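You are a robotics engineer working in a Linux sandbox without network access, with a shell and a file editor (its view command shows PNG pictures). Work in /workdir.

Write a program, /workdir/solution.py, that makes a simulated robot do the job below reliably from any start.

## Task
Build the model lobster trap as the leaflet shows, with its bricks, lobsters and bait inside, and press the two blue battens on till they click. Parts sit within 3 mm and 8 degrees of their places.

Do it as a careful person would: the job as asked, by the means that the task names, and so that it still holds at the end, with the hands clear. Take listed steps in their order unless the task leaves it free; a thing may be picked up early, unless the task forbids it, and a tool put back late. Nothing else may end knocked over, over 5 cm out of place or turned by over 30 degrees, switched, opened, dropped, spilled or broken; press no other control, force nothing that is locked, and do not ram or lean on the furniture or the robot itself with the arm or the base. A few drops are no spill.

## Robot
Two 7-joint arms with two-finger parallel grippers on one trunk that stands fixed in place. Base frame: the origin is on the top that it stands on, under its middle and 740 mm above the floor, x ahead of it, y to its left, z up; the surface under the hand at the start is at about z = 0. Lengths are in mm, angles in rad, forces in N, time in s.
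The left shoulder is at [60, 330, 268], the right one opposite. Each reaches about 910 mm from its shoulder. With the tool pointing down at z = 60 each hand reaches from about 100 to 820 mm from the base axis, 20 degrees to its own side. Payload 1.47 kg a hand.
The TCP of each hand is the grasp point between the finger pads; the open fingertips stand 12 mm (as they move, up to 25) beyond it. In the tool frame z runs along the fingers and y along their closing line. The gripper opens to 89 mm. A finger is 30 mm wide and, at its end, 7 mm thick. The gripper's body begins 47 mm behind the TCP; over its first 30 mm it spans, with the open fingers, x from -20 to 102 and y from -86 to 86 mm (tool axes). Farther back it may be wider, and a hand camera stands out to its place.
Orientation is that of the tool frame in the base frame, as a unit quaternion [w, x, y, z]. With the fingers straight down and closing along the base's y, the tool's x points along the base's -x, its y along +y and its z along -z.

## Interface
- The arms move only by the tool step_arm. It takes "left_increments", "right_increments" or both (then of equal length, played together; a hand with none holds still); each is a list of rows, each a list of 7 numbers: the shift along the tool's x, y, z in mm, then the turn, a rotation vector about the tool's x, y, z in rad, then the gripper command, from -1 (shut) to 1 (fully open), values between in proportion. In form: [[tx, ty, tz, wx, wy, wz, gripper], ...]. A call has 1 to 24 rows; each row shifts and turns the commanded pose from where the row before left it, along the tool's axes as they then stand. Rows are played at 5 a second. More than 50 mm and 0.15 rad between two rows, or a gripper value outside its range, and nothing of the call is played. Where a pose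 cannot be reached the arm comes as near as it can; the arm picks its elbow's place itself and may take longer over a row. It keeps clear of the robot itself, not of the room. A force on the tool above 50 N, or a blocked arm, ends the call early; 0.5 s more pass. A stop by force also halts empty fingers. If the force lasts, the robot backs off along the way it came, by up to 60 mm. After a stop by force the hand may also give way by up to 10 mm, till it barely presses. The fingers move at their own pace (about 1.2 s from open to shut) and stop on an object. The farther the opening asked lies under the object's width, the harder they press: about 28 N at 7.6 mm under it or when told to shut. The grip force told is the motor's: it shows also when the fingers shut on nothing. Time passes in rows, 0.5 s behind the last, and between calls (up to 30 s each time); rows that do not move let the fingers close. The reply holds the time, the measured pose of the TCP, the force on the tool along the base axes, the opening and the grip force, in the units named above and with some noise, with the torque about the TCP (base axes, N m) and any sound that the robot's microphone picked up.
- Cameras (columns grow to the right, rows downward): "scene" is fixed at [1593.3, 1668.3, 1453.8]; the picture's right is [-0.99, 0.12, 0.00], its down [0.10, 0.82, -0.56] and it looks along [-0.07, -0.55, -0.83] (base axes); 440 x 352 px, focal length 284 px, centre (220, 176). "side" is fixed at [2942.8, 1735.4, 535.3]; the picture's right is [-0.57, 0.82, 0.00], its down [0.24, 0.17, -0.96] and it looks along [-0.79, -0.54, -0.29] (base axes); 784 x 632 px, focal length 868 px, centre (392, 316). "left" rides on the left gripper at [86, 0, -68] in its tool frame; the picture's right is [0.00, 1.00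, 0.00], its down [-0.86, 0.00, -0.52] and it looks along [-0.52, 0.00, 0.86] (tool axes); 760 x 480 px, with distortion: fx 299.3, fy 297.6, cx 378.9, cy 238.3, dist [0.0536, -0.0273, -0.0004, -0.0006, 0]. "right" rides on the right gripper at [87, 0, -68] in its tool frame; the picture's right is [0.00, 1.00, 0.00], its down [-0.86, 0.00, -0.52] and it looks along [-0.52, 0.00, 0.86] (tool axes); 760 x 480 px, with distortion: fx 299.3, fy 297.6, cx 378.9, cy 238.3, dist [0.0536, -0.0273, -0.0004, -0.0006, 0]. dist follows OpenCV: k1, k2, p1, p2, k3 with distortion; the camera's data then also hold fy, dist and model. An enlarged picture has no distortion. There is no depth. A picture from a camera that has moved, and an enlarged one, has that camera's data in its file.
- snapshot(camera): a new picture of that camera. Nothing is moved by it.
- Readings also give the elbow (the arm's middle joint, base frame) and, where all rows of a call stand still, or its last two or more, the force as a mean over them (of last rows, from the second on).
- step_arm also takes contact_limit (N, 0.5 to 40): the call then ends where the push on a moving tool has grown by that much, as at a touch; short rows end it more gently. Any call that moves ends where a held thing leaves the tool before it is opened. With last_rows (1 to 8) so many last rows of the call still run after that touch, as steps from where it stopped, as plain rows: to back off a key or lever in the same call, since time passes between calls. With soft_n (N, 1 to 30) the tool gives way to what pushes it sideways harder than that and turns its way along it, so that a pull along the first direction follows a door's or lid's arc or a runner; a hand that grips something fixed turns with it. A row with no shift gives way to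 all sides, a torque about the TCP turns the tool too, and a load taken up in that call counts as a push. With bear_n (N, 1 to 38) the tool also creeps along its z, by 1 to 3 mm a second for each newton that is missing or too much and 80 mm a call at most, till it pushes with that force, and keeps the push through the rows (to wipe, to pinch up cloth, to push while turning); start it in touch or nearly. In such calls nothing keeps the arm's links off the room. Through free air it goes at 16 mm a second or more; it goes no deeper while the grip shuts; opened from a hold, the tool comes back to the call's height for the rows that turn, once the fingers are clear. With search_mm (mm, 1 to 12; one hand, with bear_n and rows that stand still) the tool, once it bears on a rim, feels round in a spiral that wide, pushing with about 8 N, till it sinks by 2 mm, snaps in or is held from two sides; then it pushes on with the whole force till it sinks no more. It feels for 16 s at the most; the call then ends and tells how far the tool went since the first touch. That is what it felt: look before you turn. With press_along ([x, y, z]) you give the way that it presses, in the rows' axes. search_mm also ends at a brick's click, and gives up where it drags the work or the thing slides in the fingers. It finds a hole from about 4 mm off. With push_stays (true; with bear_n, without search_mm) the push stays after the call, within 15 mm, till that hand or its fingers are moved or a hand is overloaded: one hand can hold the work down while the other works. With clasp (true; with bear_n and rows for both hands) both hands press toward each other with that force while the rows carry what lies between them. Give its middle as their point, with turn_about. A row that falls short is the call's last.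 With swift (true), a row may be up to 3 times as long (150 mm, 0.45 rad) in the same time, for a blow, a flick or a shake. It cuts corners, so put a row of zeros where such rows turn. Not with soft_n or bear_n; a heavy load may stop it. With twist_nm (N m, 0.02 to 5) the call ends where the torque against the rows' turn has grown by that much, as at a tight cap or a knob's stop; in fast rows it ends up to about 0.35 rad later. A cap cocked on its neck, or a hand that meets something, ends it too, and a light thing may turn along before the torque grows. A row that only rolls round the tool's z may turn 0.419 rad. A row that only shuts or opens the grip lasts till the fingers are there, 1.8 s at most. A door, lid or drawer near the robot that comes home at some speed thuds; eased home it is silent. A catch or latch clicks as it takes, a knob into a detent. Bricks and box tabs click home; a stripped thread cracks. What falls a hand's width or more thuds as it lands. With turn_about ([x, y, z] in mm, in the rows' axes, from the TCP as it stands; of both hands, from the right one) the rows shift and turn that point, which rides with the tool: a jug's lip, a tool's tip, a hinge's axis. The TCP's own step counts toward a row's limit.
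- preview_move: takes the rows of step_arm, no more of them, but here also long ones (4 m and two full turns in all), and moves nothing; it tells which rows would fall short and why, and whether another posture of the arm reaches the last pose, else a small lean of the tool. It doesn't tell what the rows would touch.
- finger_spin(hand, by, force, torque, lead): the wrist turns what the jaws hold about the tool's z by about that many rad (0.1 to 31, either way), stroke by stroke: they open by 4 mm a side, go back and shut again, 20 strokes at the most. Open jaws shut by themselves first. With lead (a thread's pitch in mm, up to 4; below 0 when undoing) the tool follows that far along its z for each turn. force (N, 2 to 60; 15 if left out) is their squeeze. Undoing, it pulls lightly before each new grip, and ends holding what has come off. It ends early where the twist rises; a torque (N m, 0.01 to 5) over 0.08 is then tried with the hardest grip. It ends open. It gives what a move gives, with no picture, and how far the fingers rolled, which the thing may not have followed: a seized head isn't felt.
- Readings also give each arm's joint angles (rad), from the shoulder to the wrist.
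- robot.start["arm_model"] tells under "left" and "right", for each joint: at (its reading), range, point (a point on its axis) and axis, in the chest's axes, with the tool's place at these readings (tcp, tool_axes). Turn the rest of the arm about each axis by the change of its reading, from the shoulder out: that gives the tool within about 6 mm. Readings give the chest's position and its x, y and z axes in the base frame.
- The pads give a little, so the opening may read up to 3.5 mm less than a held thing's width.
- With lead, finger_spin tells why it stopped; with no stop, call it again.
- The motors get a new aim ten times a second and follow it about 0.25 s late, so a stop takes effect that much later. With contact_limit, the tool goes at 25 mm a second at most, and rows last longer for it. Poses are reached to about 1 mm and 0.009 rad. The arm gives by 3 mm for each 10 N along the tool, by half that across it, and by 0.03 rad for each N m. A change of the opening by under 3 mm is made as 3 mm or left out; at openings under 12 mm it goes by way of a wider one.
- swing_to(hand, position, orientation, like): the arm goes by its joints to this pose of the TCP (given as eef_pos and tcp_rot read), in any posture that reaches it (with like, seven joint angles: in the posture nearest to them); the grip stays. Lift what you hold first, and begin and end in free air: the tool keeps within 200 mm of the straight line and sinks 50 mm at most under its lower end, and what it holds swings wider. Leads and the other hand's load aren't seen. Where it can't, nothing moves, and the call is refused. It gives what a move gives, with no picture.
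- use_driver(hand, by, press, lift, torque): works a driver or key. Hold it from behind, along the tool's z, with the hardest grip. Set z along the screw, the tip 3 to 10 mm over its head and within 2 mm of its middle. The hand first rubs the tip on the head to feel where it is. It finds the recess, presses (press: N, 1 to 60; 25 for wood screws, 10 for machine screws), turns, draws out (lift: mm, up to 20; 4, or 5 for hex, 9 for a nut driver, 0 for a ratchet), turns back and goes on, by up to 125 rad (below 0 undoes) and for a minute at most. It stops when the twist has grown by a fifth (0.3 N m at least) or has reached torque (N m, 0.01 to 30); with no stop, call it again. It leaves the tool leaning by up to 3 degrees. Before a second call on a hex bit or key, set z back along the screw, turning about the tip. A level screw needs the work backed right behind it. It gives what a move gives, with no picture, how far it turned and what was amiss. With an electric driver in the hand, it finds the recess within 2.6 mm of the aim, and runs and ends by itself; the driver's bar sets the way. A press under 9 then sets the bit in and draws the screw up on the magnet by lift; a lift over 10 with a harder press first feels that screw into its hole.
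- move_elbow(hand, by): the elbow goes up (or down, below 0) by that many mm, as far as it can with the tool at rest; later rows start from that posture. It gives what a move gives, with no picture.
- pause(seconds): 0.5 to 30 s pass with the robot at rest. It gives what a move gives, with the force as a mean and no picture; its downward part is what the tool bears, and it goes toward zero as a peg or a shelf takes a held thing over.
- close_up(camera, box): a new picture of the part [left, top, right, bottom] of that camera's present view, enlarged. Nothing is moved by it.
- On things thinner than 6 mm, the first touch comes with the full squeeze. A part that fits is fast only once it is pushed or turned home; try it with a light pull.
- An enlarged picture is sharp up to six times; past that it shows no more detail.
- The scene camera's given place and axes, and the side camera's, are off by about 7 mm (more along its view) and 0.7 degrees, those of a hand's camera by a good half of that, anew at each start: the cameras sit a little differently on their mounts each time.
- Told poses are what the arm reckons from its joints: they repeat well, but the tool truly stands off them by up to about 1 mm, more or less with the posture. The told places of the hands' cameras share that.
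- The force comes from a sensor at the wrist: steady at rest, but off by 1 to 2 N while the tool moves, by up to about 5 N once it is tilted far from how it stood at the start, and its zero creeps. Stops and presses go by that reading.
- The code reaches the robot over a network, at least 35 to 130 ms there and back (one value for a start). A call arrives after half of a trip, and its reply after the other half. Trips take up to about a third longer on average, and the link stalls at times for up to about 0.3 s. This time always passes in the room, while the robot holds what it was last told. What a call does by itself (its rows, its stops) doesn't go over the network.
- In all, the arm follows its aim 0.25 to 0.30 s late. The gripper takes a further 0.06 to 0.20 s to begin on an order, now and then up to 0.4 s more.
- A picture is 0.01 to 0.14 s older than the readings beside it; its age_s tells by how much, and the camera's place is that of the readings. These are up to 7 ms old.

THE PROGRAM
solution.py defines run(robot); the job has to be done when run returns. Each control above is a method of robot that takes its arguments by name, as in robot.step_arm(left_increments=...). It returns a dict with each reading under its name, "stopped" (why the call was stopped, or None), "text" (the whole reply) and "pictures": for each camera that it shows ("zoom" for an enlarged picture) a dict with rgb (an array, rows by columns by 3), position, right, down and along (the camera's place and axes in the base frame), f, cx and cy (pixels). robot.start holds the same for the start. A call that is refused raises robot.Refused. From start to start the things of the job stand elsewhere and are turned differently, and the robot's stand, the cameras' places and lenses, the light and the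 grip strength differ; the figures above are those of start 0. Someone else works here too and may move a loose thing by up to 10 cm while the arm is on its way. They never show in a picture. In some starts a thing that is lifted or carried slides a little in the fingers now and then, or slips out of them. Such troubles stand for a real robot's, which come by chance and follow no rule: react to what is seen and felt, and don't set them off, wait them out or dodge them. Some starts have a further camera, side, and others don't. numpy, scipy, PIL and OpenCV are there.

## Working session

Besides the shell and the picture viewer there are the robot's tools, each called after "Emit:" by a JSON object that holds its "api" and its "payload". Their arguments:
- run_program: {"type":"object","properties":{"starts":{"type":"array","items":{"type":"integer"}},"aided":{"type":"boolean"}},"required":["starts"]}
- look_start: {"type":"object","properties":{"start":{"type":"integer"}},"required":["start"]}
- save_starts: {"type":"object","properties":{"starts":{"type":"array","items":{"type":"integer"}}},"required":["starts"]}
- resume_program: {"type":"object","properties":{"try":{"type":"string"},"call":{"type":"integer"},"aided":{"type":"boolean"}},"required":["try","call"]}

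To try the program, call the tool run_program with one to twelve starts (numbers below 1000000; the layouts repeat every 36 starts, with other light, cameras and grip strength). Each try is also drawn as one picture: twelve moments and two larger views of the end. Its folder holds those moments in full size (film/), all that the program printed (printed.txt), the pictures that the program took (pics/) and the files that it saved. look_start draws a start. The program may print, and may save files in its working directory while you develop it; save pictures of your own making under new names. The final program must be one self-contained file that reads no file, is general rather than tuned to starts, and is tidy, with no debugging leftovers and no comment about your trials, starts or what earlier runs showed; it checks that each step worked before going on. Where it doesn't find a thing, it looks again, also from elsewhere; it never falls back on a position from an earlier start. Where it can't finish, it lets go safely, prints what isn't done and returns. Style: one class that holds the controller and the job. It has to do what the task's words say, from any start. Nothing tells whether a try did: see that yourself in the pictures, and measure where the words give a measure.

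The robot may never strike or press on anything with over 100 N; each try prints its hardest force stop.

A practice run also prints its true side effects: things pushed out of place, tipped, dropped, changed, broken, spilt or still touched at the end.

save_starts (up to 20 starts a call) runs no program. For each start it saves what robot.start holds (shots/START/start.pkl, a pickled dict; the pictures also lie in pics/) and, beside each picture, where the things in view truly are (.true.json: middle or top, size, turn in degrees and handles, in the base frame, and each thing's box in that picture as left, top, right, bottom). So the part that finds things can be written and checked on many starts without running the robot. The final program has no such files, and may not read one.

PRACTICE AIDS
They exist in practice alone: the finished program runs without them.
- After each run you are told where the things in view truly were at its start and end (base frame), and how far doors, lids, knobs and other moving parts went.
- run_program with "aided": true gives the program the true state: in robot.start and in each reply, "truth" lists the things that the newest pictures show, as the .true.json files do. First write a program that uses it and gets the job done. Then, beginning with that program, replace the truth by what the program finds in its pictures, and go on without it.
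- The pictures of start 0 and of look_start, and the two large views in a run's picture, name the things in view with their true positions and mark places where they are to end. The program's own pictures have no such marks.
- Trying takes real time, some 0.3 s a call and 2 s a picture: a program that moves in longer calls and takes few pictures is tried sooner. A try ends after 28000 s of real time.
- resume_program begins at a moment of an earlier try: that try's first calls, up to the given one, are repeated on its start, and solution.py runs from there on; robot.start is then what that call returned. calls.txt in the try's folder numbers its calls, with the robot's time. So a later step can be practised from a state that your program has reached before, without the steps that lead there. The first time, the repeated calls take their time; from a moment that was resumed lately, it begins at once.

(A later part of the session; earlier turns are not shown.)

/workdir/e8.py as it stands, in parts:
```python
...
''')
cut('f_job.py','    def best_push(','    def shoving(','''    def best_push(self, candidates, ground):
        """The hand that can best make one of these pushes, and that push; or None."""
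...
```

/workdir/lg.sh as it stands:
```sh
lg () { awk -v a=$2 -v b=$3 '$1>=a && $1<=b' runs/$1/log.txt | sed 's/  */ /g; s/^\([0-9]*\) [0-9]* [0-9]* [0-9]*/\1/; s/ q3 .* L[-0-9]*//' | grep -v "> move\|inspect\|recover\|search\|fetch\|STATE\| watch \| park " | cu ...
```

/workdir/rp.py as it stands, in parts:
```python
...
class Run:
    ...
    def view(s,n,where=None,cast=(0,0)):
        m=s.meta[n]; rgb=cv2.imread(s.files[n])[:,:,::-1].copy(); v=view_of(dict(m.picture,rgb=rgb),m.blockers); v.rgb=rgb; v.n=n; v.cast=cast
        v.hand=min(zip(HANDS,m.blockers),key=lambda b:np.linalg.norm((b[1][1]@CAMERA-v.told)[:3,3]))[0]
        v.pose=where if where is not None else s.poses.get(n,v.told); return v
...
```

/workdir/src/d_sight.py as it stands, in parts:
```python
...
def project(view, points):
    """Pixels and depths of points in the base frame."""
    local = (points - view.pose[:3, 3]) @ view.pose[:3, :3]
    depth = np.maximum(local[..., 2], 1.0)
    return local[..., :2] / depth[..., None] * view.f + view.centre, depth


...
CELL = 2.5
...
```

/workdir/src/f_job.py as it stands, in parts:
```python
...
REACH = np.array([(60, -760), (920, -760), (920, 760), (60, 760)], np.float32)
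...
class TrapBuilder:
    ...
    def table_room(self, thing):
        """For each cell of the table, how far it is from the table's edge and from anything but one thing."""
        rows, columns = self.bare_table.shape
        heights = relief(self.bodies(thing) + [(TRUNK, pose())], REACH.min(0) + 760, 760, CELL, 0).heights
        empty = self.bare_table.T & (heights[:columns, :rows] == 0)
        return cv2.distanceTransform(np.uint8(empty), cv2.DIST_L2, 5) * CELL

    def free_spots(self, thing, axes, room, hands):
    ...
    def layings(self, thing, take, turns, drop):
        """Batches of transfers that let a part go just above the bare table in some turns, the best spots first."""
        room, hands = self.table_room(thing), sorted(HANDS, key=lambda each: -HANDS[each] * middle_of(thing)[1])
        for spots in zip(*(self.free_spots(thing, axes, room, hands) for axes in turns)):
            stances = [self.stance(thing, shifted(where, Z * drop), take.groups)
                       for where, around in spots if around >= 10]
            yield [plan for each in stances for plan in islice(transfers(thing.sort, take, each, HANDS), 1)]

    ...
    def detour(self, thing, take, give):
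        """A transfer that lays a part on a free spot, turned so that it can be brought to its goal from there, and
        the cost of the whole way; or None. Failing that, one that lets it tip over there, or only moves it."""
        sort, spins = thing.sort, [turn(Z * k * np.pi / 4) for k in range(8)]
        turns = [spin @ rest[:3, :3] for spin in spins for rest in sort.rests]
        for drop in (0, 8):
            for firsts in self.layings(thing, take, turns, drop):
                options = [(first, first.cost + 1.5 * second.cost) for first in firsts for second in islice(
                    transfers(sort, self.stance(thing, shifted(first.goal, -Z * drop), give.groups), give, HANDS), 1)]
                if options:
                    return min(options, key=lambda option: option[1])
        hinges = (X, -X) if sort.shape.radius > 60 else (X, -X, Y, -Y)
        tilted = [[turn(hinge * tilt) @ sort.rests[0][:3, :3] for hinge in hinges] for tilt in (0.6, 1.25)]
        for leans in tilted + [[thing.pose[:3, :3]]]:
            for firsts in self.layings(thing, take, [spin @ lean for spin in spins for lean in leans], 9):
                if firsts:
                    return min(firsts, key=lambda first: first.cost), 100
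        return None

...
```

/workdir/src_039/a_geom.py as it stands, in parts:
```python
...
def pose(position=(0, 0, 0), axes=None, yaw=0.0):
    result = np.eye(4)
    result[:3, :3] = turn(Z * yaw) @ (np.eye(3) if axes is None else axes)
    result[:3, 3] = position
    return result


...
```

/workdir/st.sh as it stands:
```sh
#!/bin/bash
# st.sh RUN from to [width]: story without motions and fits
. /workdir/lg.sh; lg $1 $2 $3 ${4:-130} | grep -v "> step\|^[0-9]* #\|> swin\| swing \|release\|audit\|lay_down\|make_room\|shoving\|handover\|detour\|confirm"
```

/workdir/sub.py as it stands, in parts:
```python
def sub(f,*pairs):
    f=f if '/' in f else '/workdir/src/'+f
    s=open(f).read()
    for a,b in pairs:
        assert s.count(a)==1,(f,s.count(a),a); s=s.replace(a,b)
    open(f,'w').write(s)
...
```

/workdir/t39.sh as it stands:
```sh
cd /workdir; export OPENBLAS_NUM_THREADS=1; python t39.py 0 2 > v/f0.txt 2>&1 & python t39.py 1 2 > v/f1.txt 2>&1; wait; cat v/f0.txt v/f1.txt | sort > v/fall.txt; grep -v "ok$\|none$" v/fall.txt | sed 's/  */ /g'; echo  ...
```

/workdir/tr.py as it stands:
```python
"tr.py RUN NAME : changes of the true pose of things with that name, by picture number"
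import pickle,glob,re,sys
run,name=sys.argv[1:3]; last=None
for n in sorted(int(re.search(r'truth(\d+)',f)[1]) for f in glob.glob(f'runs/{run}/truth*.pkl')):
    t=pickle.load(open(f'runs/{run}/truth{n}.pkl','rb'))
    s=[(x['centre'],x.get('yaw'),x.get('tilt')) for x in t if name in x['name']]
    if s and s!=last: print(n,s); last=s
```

```bash
cd /workdir && awk '$1>=94 && $1<=99' runs/039_start292/log.txt | cut -c1-260; cat build.py; python build.py state=runs/039_start292/state89.pkl,runs/039_start293/state122.pkl,runs/039_start296/state139.pkl until=brick
```

```text
94 256 79 553     #46 lobster [32] sh 0.59 ti 1.00 n 153 d [ 0.03  1.57 -0.17] deg [-0.04  0.   -0.32]
95 257 79 554     > step l 2 8 [615.8 251.5  70.8] e [ 0.6 -0.2  0.2] F [ 0.  -0.2 -1. ] g 52.8 q3 -0.01 q7 0.89 L68 
96 259 79 555     > step l 8 8 [616.  251.5  46.2] e [-0.1  0.1 -0.6] F [ 0.  -0.2 -1. ] g 52.8 q3 -0.01 q7 0.87 L68 
97 261 79 559     > step l 1  [616.3 251.8  47.2] e [-0.5  0.4 -1.6] F [0.8 1.  1.7] g 41.3 q3 -0.01 q7 0.86 L68 
98 262 79 561     > step l 12  [615.6 250.6  52.8] e [ 86.1   0.7 100. ] F [-0.2 -0.3 -0.9] g 29.6 q3 -0.01 q7 0.88 L68 stopped in row 3 (left hand): the held thing left the tool; the commanded pose is now the measured one
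98 262 79 561     SETBACK the hand was stopped while it rose
98 262 79 561  recover
99 263 79 562   > step r 2  [644.  -88.  170.3] e [0. 0. 0.] F [-0.7 -0.5  0.7] g 88.8 q3 -0.42 q7 0.82 L35 
99 263 79 562   SETBACK the lobster slipped out of the fingers
99 263 79 562  recover
"build.py [final | until=NAME | state=PATH | drop=a,b]"
import sys,base64,re
a=dict(x.split('=') if '=' in x else (x,1) for x in sys.argv[1:])
s=''.join(open('/workdir/src/'+f+'.py').read() for f in 'a_geom b_parts c_arm d_sight e_plan f_job'.split())
if 'final' not in a:
    st={int(re.search(r'state(\d+)',f)[1]):base64.b64encode(open(f,'rb').read()).decode() for f in a['state'].split(',')} if 'state' in a else None
    s+='\nUNTIL=%r\nSTATE=%r\nCALL0=%d\nDROP=%r\nOFFSET=%s\nLIMIT=%s\n'%(a.get('until'),st,0,[x for x in a.get('drop','').split(',') if x],a.get('offset',0),a.get('limit',150 if st else 760))+open('/workdir/src/z_dev.py').read()
compile(s,'solution.py','exec'); open('/workdir/solution.py','w').write(s); print(len(s.splitlines()),'lines')
2742 lines
```

Emit:
{"api": "resume_program", "payload": {"try": "039_start293", "call": 122, "aided": true}}

```text
start 293: the program ran to its end; ended at 721 s after 151 calls; force stops 0; side effects: none; picture: runs/040_start293/film.png
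truly, at the start (base frame, mm): trap floor middle [525.0, 27.0, 23.0], turned 87.0 degrees; side panel middle [436.0, -267.0, 52.0], turned 88.0 degrees; side panel middle [386.0, -266.0, 52.0], turned 88.0 degrees; top lath middle [632.0, -273.0, 30.0], turned 88.0 degrees; top lath middle [586.0, -272.0, 30.0], turned 88.0 degrees; top lath middle [540.0, -270.0, 30.0], turned 88.0 degrees; top lath middle [494.0, -269.0, 30.0], turned 88.0 degrees; end frame middle [435.0, 215.0, 61.0], turned 90.0 degrees; end frame middle [435.0, 305.0, 61.0], turned 90.0 degrees; net frame middle [435.0, 260.0, 53.0], turned 90.0 degrees; ballast brick middle [560.0, 220.0, 27.0], turned 90.0 degrees; toy lobster middle [635.0, 240.0, 21.0], turned 90.0 degrees; ballast brick middle [582.0, 309.0, 27.0], turned -96.0 degrees; toy lobster middle [635.0, 350.0, 21.0], turned 90.0 degrees; bait bead middle [552.0, 407.0, 32.0], turned -155.0 degrees; model buoy middle [599.0, 507.0, 15.0], turned -28.0 degrees
truly, at the end (base frame, mm): trap floor middle [525.0, 27.0, 23.0], turned 87.0 degrees; side panel middle [436.0, -267.0, 52.0], turned 88.0 degrees; side panel middle [386.0, -266.0, 52.0], turned 88.0 degrees; top lath middle [632.0, -273.0, 30.0], turned 88.0 degrees; top lath middle [586.0, -272.0, 30.0], turned 88.0 degrees; top lath middle [540.0, -270.0, 30.0], turned 88.0 degrees; top lath middle [494.0, -269.0, 30.0], turned 88.0 degrees; end frame middle [435.0, 215.0, 61.0], turned 90.0 degrees; end frame middle [435.0, 305.0, 61.0], turned 90.0 degrees; net frame middle [435.0, 260.0, 53.0], turned 90.0 degrees; ballast brick middle [560.0, 220.0, 27.0], turned 90.0 degrees; toy lobster middle [564.0, 80.0, 19.0], turned 86.0 degrees; ballast brick middle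 [582.0, 309.0, 27.0], turned -96.0 degrees; toy lobster middle [413.0, 605.0, 9.0], turned 71.0 degrees; bait bead middle [522.0, -30.0, 20.0], turned 34.0 degrees; model buoy middle [599.0, 507.0, 15.0], turned -28.0 degrees
```

```bash
cd /workdir && python tr.py 040_start293 "toy lobster" | cut -c1-150; ./st.sh 040_start293 0 400 170 | grep -v "review\|pick" | head -50
```

```text
0 [([635.0, 240.0, 21.0], 91.0, 0), ([458.0, 544.0, 12.0], 13.0, 180)]
2 [([635.0, 240.0, 21.0], 91.0, 0), ([413.0, 605.0, 9.0], 71.0, 66)]
47 [([565.0, 80.0, 152.0], 87.0, 0), ([413.0, 605.0, 9.0], 71.0, 66)]
49 [([565.0, 80.0, 35.0], 86.0, 1), ([413.0, 605.0, 9.0], 71.0, 66)]
51 [([564.0, 80.0, 19.0], 86.0, 0), ([413.0, 605.0, 9.0], 71.0, 66)]
122 plan left 3.47 20 30 [457.58 544.05 12.49] z [-0.68 -0.15 -0.71] to [437.5 535. 48.07] z [-0. -0.89 -0.45] False
131 set_down [437.5 537.67 47.06]
143 locate #4 lobster [2, 3, 4] 0.29/0.73[407. 606. 15.]
143 fallen lobster [2, 3, 4] 
149 locate #11 lobster [5, 6, 7] 0.41/0.97[408. 605. 23.]
149 fallen lobster [5, 6, 7] 
157 locate #12 lobster [8, 9, 10, 11] 0.34/0.80[409. 605. 17.]
157 fallen lobster [8, 9, 10, 11] 
164 locate #15 lobster [12, 13, 14] 0.45/0.86[409. 606. 14.]
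164 fallen lobster [12, 13, 14] 
172 locate #16 lobster [15, 16, 17, 18] 0.32/0.80[409. 606. 16.]
172 fallen lobster [15, 16, 17, 18] 
178 locate lobster [19, 20, 21] 
178 fallen lobster [19, 20, 21] 
187 locate lobster [22, 23, 24] 
187 fallen lobster [22, 23, 24] 
193 locate lobster [25, 26, 27] 
193 fallen lobster [25, 26, 27] 
202 locate lobster [28, 29, 30] 
202 fallen lobster [28, 29, 30] 
212 locate lobster [31, 32, 33] 
212 fallen lobster [31, 32, 33] 
221 locate lobster [34, 35, 36] 
221 fallen lobster [34, 35, 36] 
229 locate #46 lobster [37, 38, 39, 40] 0.53/0.91[416. 605. 13.]
229 fallen lobster [37, 38, 39, 40] 
229 plan left 1.58 21 31 [415.53 604.74 12.9 ] z [ 0.6 -0.26 -0.76] to [564.41 81.04 17.85] z [ 0. 0. -1.] True
234 SETBACK the lobster isn't where it was
243 plan left 0.19 21 31 [634.5 239.38 20.15] z [ 0. -0. -1.] to [564.41 81.04 17.85] z [ 0. 0. -1.] True
251 insert
257 lower [563.56 72.27 41.45] False
263 DONE lobster
271 plan none
271 HINDRANCES lobster []
271 HINDRANCES lobster None
271 SETBACK the fingers can't get at the lobster or its seat
273 LIMIT
273 END rss 544
```

```bash
cd /workdir && awk '$1>=131 && $1<=138' runs/040_start293/log.txt | cut -c1-200; python - <<'E'
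from rp import *
R=Run('040_start293'); ims=[]
for n in (2,3,4,5,6,7,37,38):
    v=R.view(n); p,d=project(v,np.array([[413.,605,9]])); p=p[0]; r=70*v.f/d[0]
    M=np.array([[190/r,0,190-p[0]*190/r],[0,190/r,190-p[1]*190/r]]); ims.append(cv2.warpAffine(v.rgb[:,:,::-1],M,(380,380),flags=cv2.INTER_CUBIC))
cv2.imwrite('v/a.png',np.vstack([np.hstack(ims[:4]),np.hstack(ims[4:])]))
E
```

```text
131 352 6 331     > step l 12  [441.5 540.5 169.3] e [-0.6  0.1  0.1] F [ 0.2 -0.4 -0.6] g 16.8 q3 -0.39 q7 -0.32 L58 
131 352 6 331    set_down [437.5  537.67  47.06]
132 358 6 339     > step l 23  [438.2 546.2 164.5] e [ 0.2 -0.7  0.1] F [ 0.1  0.  -0.7] g 16.8 q3 0.00 q7 -2.58 L88 
133 363 6 348     > step l 24 8 [438.  546.2  46.4] e [ 4.3 -0.5 -2. ] F [-0.3  0.2 -0.5] g 16.8 q3 0.01 q7 -2.70 L89 
134 364 6 349     > step l 1 8 [438.1 546.6  40.9] e [-0.8 -0.6  0.1] F [-0.3  0.2 -0.7] g 16.8 q3 0.01 q7 -2.70 L89 
135 366 6 351     > step l 6 4 [437.2 546.1  26.1] e [0.1 0.3 0.2] F [-0.2 -0.1 -0.4] g 16.8 q3 0.01 q7 -2.71 L89 
135 366 6 351     release
136 367 6 353      > step l 1  [437.4 545.9  26.1] e [0.2 0.1 0.4] F [-0.1  0.  -0.3] g 25.3 q3 0.01 q7 -2.71 L89 
137 370 6 357      > step l 12  [437.  546.4 164.7] e [ 0.3  0.5 -0.2] F [-0.1 -0.2 -0.5] g 25.3 q3 0.03 q7 -2.58 L89 
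137 370 6 357    review [437.2  534.77  46.55] 138.06234817100437
137 370 6 357     inspect [437.2  534.77  20.  ] 138.06234817100437 3
138 374 6 360      > step l 12  [446.6 479.2 186.5] e [-0.2  0.4  0.1] F [-0.4  0.  -0.2] g 88.8 q3 0.13 q7 -1.94 L77 
```

View /workdir/v/a.png

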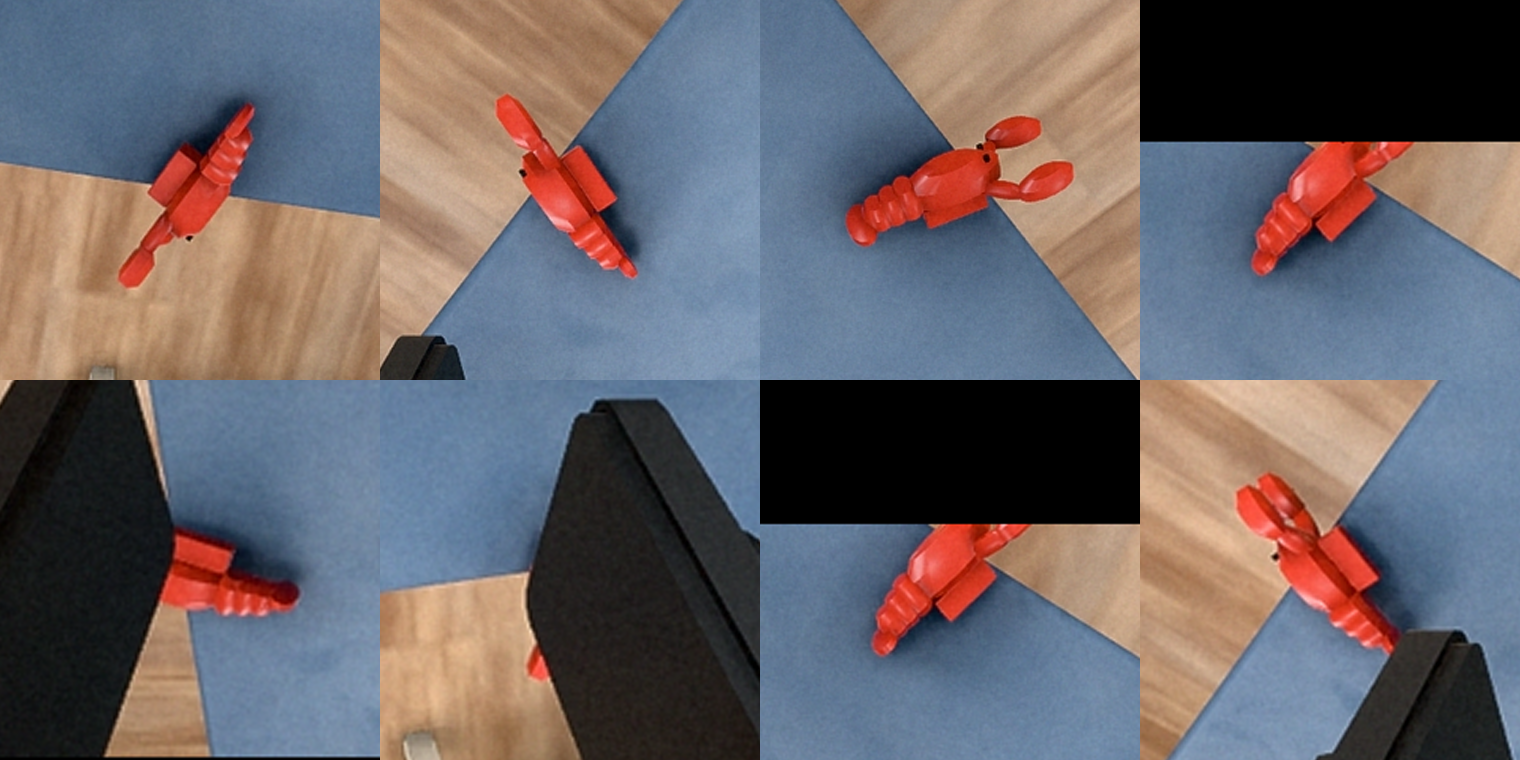

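```bash
cd /workdir && cat > e1.py <<'E'
from sub import *
sub('f_job.py',
('''        for leans in tilted + [[thing.pose[:3, :3]]]:
            for firsts in self.layings(thing, take, [spin @ lean for spin in spins for lean in leans], 9):
''','''        for leans, drop in product(tilted + [[thing.pose[:3, :3]]], (0, 9)):
            for firsts in self.layings(thing, take, [spin @ lean for spin in spins for lean in leans], drop):
'''),
('''        """For each cell of the table, how far it is from the table's edge and from anything but one thing."""
''','''        """For each cell of the table, how far it is from anything but one thing; the way to the edge counts half."""
'''),
('''        return cv2.distanceTransform(np.uint8(empty), cv2.DIST_L2, 5) * CELL
''','''        inside = cv2.fillConvexPoly(np.uint8(0 * self.bare_table), np.int32((self.table - REACH.min(0)) / CELL), 1).T
        room, inset = (cv2.distanceTransform(np.uint8(mask), cv2.DIST_L2, 5) * CELL for mask in (empty, inside))
        return np.minimum(room, 5 + inset / 2)
'''))
E
python e1.py;  awk 'length>120' src/[a-f]_*.py; grep -n "def table_outline" -A14 src/d_sight.py; python t_fetch.py 039_start292 89 137 175; python t_fetch.py 039_start293 122 164 231;  python t_fetch.py 039_start296 139; python build.py state=runs/039_start292/state89.pkl,runs/039_start293/state122.pkl,runs/039_start296/state139.pkl until=brick
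```

```text
318:def table_outline(views, area):
319-    """The outline of the table's top, a little widened."""
320-    top = (plan_view(views, area, 0, ("table", "tray"))[..., 2] > 0.1).astype(np.uint8)
321-    top = cv2.dilate(cv2.erode(top, np.ones((5, 5))), np.ones((17, 17)))
322-    _, labels, stats, _ = cv2.connectedComponentsWithStats(top)
323-    sizes = stats[1:, cv2.CC_STAT_AREA]
324-    cells = np.argwhere(np.isin(labels, 1 + np.flatnonzero(sizes > 0.15 * sizes.max(initial=0))))[:, ::-1]
325-    return area.min(0) + CELL * cv2.convexHull(np.float32(cells))[:, 0] if len(cells) else area
326-
327-
328-def top_view(form, rest):
329-    """What shows of a resting shape from above: level edges (place, normal), and points of its top."""
330-    eye = apply(rest, form.middle) + Z * 1e5
331-    edges = form.edges[facing_edges(form, apply(invert(rest), eye))]
332-    for above, growth in ((0, -0.25), (20, 0.5)):
89 | lobster | 6.2s | pick lobster@[ 124. -111.   17.] left c3.41 w43 tilt41 close1 out[0. 0. 0.] | down [354.  22.  38.] z[-0.67 -0.67  0.32]
137 | lobster | 11.3s | pick lobster@[  78. -104.   13.] left c0.59 w21 tilt1 close1 out[0. 0. 0.] | down [355.  17.  15.] z[-0.02  0.01 -1.  ]
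175 | lobster | 6.3s | pick lobster@[  91. -147.   13.] left c3.91 w43 tilt43 close0 out | down [412. 580.  38.] z[-0.   -0.95  0.32]
122 | lobster | 6.6s | pick lobster@[512.  98.  12.] left c3.52 w21 tilt44 close0 out | down [362.  22.  38.] z[-0.67 -0.67  0.32]
164 | lobster | 6.1s | pick lobster@[503. 130.  13.] left c3.45 w21 tilt44 close0 out | down [362.  22.  38.] z[-0.67 -0.67  0.32]
231 | lobster | 5.8s | pick lobster@[475. 224.  13.] left c3.45 w21 tilt44 close0 out | down [362.  22.  38.] z[-0.67 -0.67  0.32]
139 | lobster | 7.9s | pick lobster@[  51. -116.   13.] left c1.38 w20 tilt11 close1 out[0. 0. 0.] | down [488. 373.  15.] z[-0.24  0.55 -0.8 ]
2744 lines
```

Emit:
{"api": "resume_program", "payload": {"try": "039_start293", "call": 122, "aided": true}}

```text
start 293: the program ran to its end; ended at 542 s after 90 calls; force stops 0; side effects: none; picture: runs/041_start293/film.png
truly, at the start (base frame, mm): trap floor middle [525.0, 27.0, 23.0], turned 87.0 degrees; side panel middle [436.0, -267.0, 52.0], turned 88.0 degrees; side panel middle [386.0, -266.0, 52.0], turned 88.0 degrees; top lath middle [632.0, -273.0, 30.0], turned 88.0 degrees; top lath middle [586.0, -272.0, 30.0], turned 88.0 degrees; top lath middle [540.0, -270.0, 30.0], turned 88.0 degrees; top lath middle [494.0, -269.0, 30.0], turned 88.0 degrees; end frame middle [435.0, 215.0, 61.0], turned 90.0 degrees; end frame middle [435.0, 305.0, 61.0], turned 90.0 degrees; net frame middle [435.0, 260.0, 53.0], turned 90.0 degrees; ballast brick middle [560.0, 220.0, 27.0], turned 90.0 degrees; toy lobster middle [635.0, 240.0, 21.0], turned 90.0 degrees; ballast brick middle [582.0, 309.0, 27.0], turned -96.0 degrees; toy lobster middle [635.0, 350.0, 21.0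], turned 90.0 degrees; bait bead middle [552.0, 407.0, 32.0], turned -155.0 degrees; model buoy middle [599.0, 507.0, 15.0], turned -28.0 degrees
truly, at the end (base frame, mm): trap floor middle [525.0, 27.0, 23.0], turned 87.0 degrees; side panel middle [436.0, -267.0, 52.0], turned 88.0 degrees; side panel middle [386.0, -266.0, 52.0], turned 88.0 degrees; top lath middle [632.0, -273.0, 30.0], turned 88.0 degrees; top lath middle [586.0, -272.0, 30.0], turned 88.0 degrees; top lath middle [540.0, -270.0, 30.0], turned 88.0 degrees; top lath middle [494.0, -269.0, 30.0], turned 88.0 degrees; end frame middle [435.0, 215.0, 61.0], turned 90.0 degrees; end frame middle [435.0, 305.0, 61.0], turned 90.0 degrees; net frame middle [435.0, 260.0, 53.0], turned 90.0 degrees; ballast brick middle [560.0, 220.0, 27.0], turned 90.0 degrees; toy lobster middle [492.0, 85.0, 19.0], turned 87.0 degrees; ballast brick middle [582.0, 309.0, 27.0], turned -96.0 degrees; toy lobster middle [565.0, 81.0, 19.0], turned 87.0 degrees; bait bead middle [522.0, -30.0, 20.0], turned 34.0 degrees; model buoy middle [599.0, 507.0, 15.0], turned -28.0 degrees
```

Emit:
{"api": "resume_program", "payload": {"try": "039_start296", "call": 139, "aided": true}}

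```text
start 296: the program ran to its end; ended at 548 s after 74 calls; force stops 0; side effects: none; picture: runs/042_start296/film.png
truly, at the start (base frame, mm): trap floor middle [503.0, -123.0, 23.0], turned 157.0 degrees; side panel middle [431.0, -425.0, 52.0], turned 88.0 degrees; side panel middle [382.0, -424.0, 52.0], turned 88.0 degrees; top lath middle [627.0, -430.0, 30.0], turned 88.0 degrees; top lath middle [581.0, -429.0, 30.0], turned 88.0 degrees; top lath middle [535.0, -428.0, 30.0], turned 88.0 degrees; top lath middle [489.0, -427.0, 30.0], turned 88.0 degrees; end frame middle [435.0, 65.0, 61.0], turned 90.0 degrees; end frame middle [435.0, 155.0, 61.0], turned 90.0 degrees; net frame middle [435.0, 110.0, 53.0], turned 90.0 degrees; ballast brick middle [560.0, 70.0, 27.0], turned 90.0 degrees; toy lobster middle [635.0, 90.0, 21.0], turned 90.0 degrees; ballast brick middle [546.0, 141.0, 27.0], turned -75.0 degrees; toy lobster middle [635.0, 200.0, 21.0], turned 90.0 degrees; bait bead middle [565.0, 225.0, 32.0], turned 90.0 degrees; model buoy middle [565.0, 275.0, 53.0], turned 90.0 degrees
truly, at the end (base frame, mm): trap floor middle [503.0, -123.0, 23.0], turned 157.0 degrees; side panel middle [431.0, -425.0, 52.0], turned 88.0 degrees; side panel middle [382.0, -424.0, 52.0], turned 88.0 degrees; top lath middle [627.0, -430.0, 30.0], turned 88.0 degrees; top lath middle [581.0, -429.0, 30.0], turned 88.0 degrees; top lath middle [535.0, -428.0, 30.0], turned 88.0 degrees; top lath middle [489.0, -427.0, 30.0], turned 88.0 degrees; end frame middle [435.0, 65.0, 61.0], turned 90.0 degrees; end frame middle [435.0, 155.0, 61.0], turned 90.0 degrees; net frame middle [435.0, 110.0, 53.0], turned 90.0 degrees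; ballast brick middle [560.0, 70.0, 27.0], turned 90.0 degrees; toy lobster middle [438.0, -134.0, 19.0], turned 157.0 degrees; ballast brick middle [546.0, 141.0, 27.0], turned -75.0 degrees; toy lobster middle [466.0, -68.0, 19.0], turned 157.0 degrees; bait bead middle [556.0, -145.0, 20.0], turned 15.0 degrees; model buoy middle [565.0, 275.0, 53.0], turned 90.0 degrees
```

```bash
cd /workdir && for r in 041_start293 042_start296; do python tr.py $r "toy lobster" | cut -c1-150; ./st.sh $r 0 400 170 | grep -v "review\|pick" | head -50; done; grep -n "^CELL" src/*.py
```

```text
0 [([635.0, 240.0, 21.0], 91.0, 0), ([458.0, 544.0, 12.0], 13.0, 180)]
2 [([635.0, 240.0, 21.0], 91.0, 0), ([360.0, -30.0, 12.0], -106.0, 180)]
7 [([635.0, 240.0, 21.0], 91.0, 0), ([460.0, -514.0, 12.0], 89.0, 0)]
12 [([635.0, 240.0, 21.0], 91.0, 0), ([561.0, 81.0, 153.0], 87.0, 1)]
14 [([635.0, 240.0, 21.0], 91.0, 0), ([564.0, 80.0, 35.0], 87.0, 1)]
16 [([635.0, 240.0, 21.0], 91.0, 0), ([565.0, 81.0, 19.0], 87.0, 0)]
20 [([493.0, 85.0, 154.0], 86.0, 0), ([565.0, 81.0, 19.0], 87.0, 0)]
22 [([492.0, 85.0, 36.0], 86.0, 1), ([565.0, 81.0, 19.0], 87.0, 0)]
24 [([492.0, 85.0, 19.0], 87.0, 0), ([565.0, 81.0, 19.0], 87.0, 0)]
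122 plan left 3.52 21 31 [457.58 544.05 12.49] z [-0.68 -0.15 -0.71] to [360. 20. 39.07] z [-0.63 -0.63 -0.45] False
131 set_down [361.89 21.89 38.06]
144 locate #4 lobster [2, 3, 4] 0.66/1.00[359. -30. 12.]
144 plan right 3.75 21 31 [359.12 -29.91 12.48] z [-0.2 -0.69 -0.7 ] to [ 460. -485. 38.31] z [ 0. 0.89 -0.45] False
155 set_down [ 460. -487.74 37.52]
168 locate #8 lobster [7, 8, 9] 0.75/1.00[ 461. -514. 12.]
168 plan right 1.0 21 31 [ 460.94 -513.93 11.52] z [-0. -0. -1.] to [564.06 80.75 17.85] z [ 0. 0. -1.] True
178 insert
184 lower [564.14 72.45 42.39] False
190 DONE lobster
190 plan left 0.19 21 31 [634.73 239.28 20.45] z [-0. -0. -1.] to [492.46 85.2 17.85] z [ 0. 0. -1.] True
200 insert
206 lower [491.89 76.57 40.95] False
212 DONE lobster
212 END rss 216
0 [([501.0, 4.0, 13.0], 149.0, 142), ([466.0, -68.0, 19.0], 157.0, 0)]
2 [([488.0, 374.0, 13.0], -164.0, 142), ([466.0, -68.0, 19.0], 157.0, 0)]
10 [([495.0, 394.0, 12.0], 68.0, 28), ([466.0, -68.0, 19.0], 157.0, 0)]
15 [([436.0, -134.0, 154.0], 158.0, 2), ([466.0, -68.0, 19.0], 157.0, 0)]
17 [([437.0, -134.0, 37.0], 157.0, 1), ([466.0, -68.0, 19.0], 157.0, 0)]
19 [([438.0, -134.0, 19.0], 157.0, 0), ([466.0, -68.0, 19.0], 157.0, 0)]
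139 plan left 1.38 20 30 [500.83 4.66 12.87] z [-0.04 0.18 -0.98] to [487.5 375. 12.89] z [-0.15 0.1 -0.98] False
148 set_down [488.31 373.46 15.15]
167 plan left 3.47 20 30 [487.76 374.33 12.64] z [ 0.56 0.25 -0.79] to [487.5 367.5 48.07] z [-0.33 -0.81 -0.48] False
175 set_down [489.39 369.39 47.06]
190 locate #15 lobster [10, 11, 12] 0.76/1.00[495. 395. 11.]
190 plan left 1.42 21 31 [494.92 395.08 11.28] z [ 0.41 -0.18 -0.89] to [ 437.51 -133.39 17.85] z [-0. 0. -1.] True
200 insert
207 lower [ 445.19 -136.73 42.01] False
213 DONE lobster
213 END rss 224
src/d_sight.py:284:CELL = 2.5
```

```bash
cd /workdir; bash t39.sh; df -h /workdir | tail -1
```

```text
 ^^^^^^^^^^
 ^^^^^^^^^^
 print(run,k,name,'want',np.array(want).ravel().round(),'got',apply(r[0].pose,sort.shape.middle).round() if r else '','g %.2f %.1fs fresh %.2f'%(g,t,r[0].fresh if r else 0),'FALSE' if g>.775 and err>8 else 'MISS' if want and not(err<=8 and g>.775) else 'ok' if want else 'none',flush=True)
 print(run,k,name,'want',np.array(want).ravel().round(),'got',apply(r[0].pose,sort.shape.middle).round() if r else '','g %.2f %.1fs fresh %.2f'%(g,t,r[0].fresh if r else 0),'FALSE' if g>.775 and err>8 else 'MISS' if want and not(err<=8 and g>.775) else 'ok' if want else 'none',flush=True)
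 File "/workdir/t39.py", line 38, in <module>
 File "/workdir/t39.py", line 38, in <module>
AttributeError: 'types.SimpleNamespace' object has no attribute 'fresh'
AttributeError: 'types.SimpleNamespace' object has no attribute 'fresh'
Traceback (most recent call last):
Traceback (most recent call last):
ok 0 none 0
/dev/vda        252G   25G   57G  31% /
```

```bash
cd /workdir && sed -i 's/r\[0\].fresh if r else 0/0/' t39.py; time bash t39.sh
```

```text
033_start184 94 lath want [ 552. -253. 30.] got [ 551. -175. 30.] g 0.40 10.9s fresh 0.00 MISS
033_start184 95 lath want [ 552. -253. 30.] got g 0.00 13.4s fresh 0.00 MISS
033_start192 187 net frame want [476. -94. 67.] got [469. -57. 51.] g 0.66 8.0s fresh 0.00 MISS
035_start264 169 net frame want [459. 261. 72.] got [450. 149. 57.] g 0.30 6.3s fresh 0.00 MISS
035_start264 173 net frame want [459. 261. 72.] got g 0.00 5.7s fresh 0.00 MISS
035_start264 176 net frame want [459. 261. 72.] got [457. 147. 69.] g 0.31 6.2s fresh 0.00 MISS
035_start264 181 net frame want [459. 261. 72.] got [468. 270. 68.] g 0.47 5.5s fresh 0.00 MISS
035_start264 197 net frame want [459. 261. 72.] got g 0.00 4.5s fresh 0.00 MISS
035_start265 140 net frame want [478. 213. 54.] got g 0.00 6.7s fresh 0.00 MISS
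035_start273 165 net frame want [ 624. -105. 72.] got [641. -99. 64.] g 0.65 6.8s fresh 0.00 MISS
035_start273 192 net frame want [ 624. -105. 72.] got [509. -59. 47.] g 0.41 6.8s fresh 0.00 MISS
ok 90 none 11
real	6m45.444s
user	11m27.267s
sys	0m36.107s
```

```bash
cd /workdir && python build.py drop=5 limit=1000
```

```text
2744 lines
```

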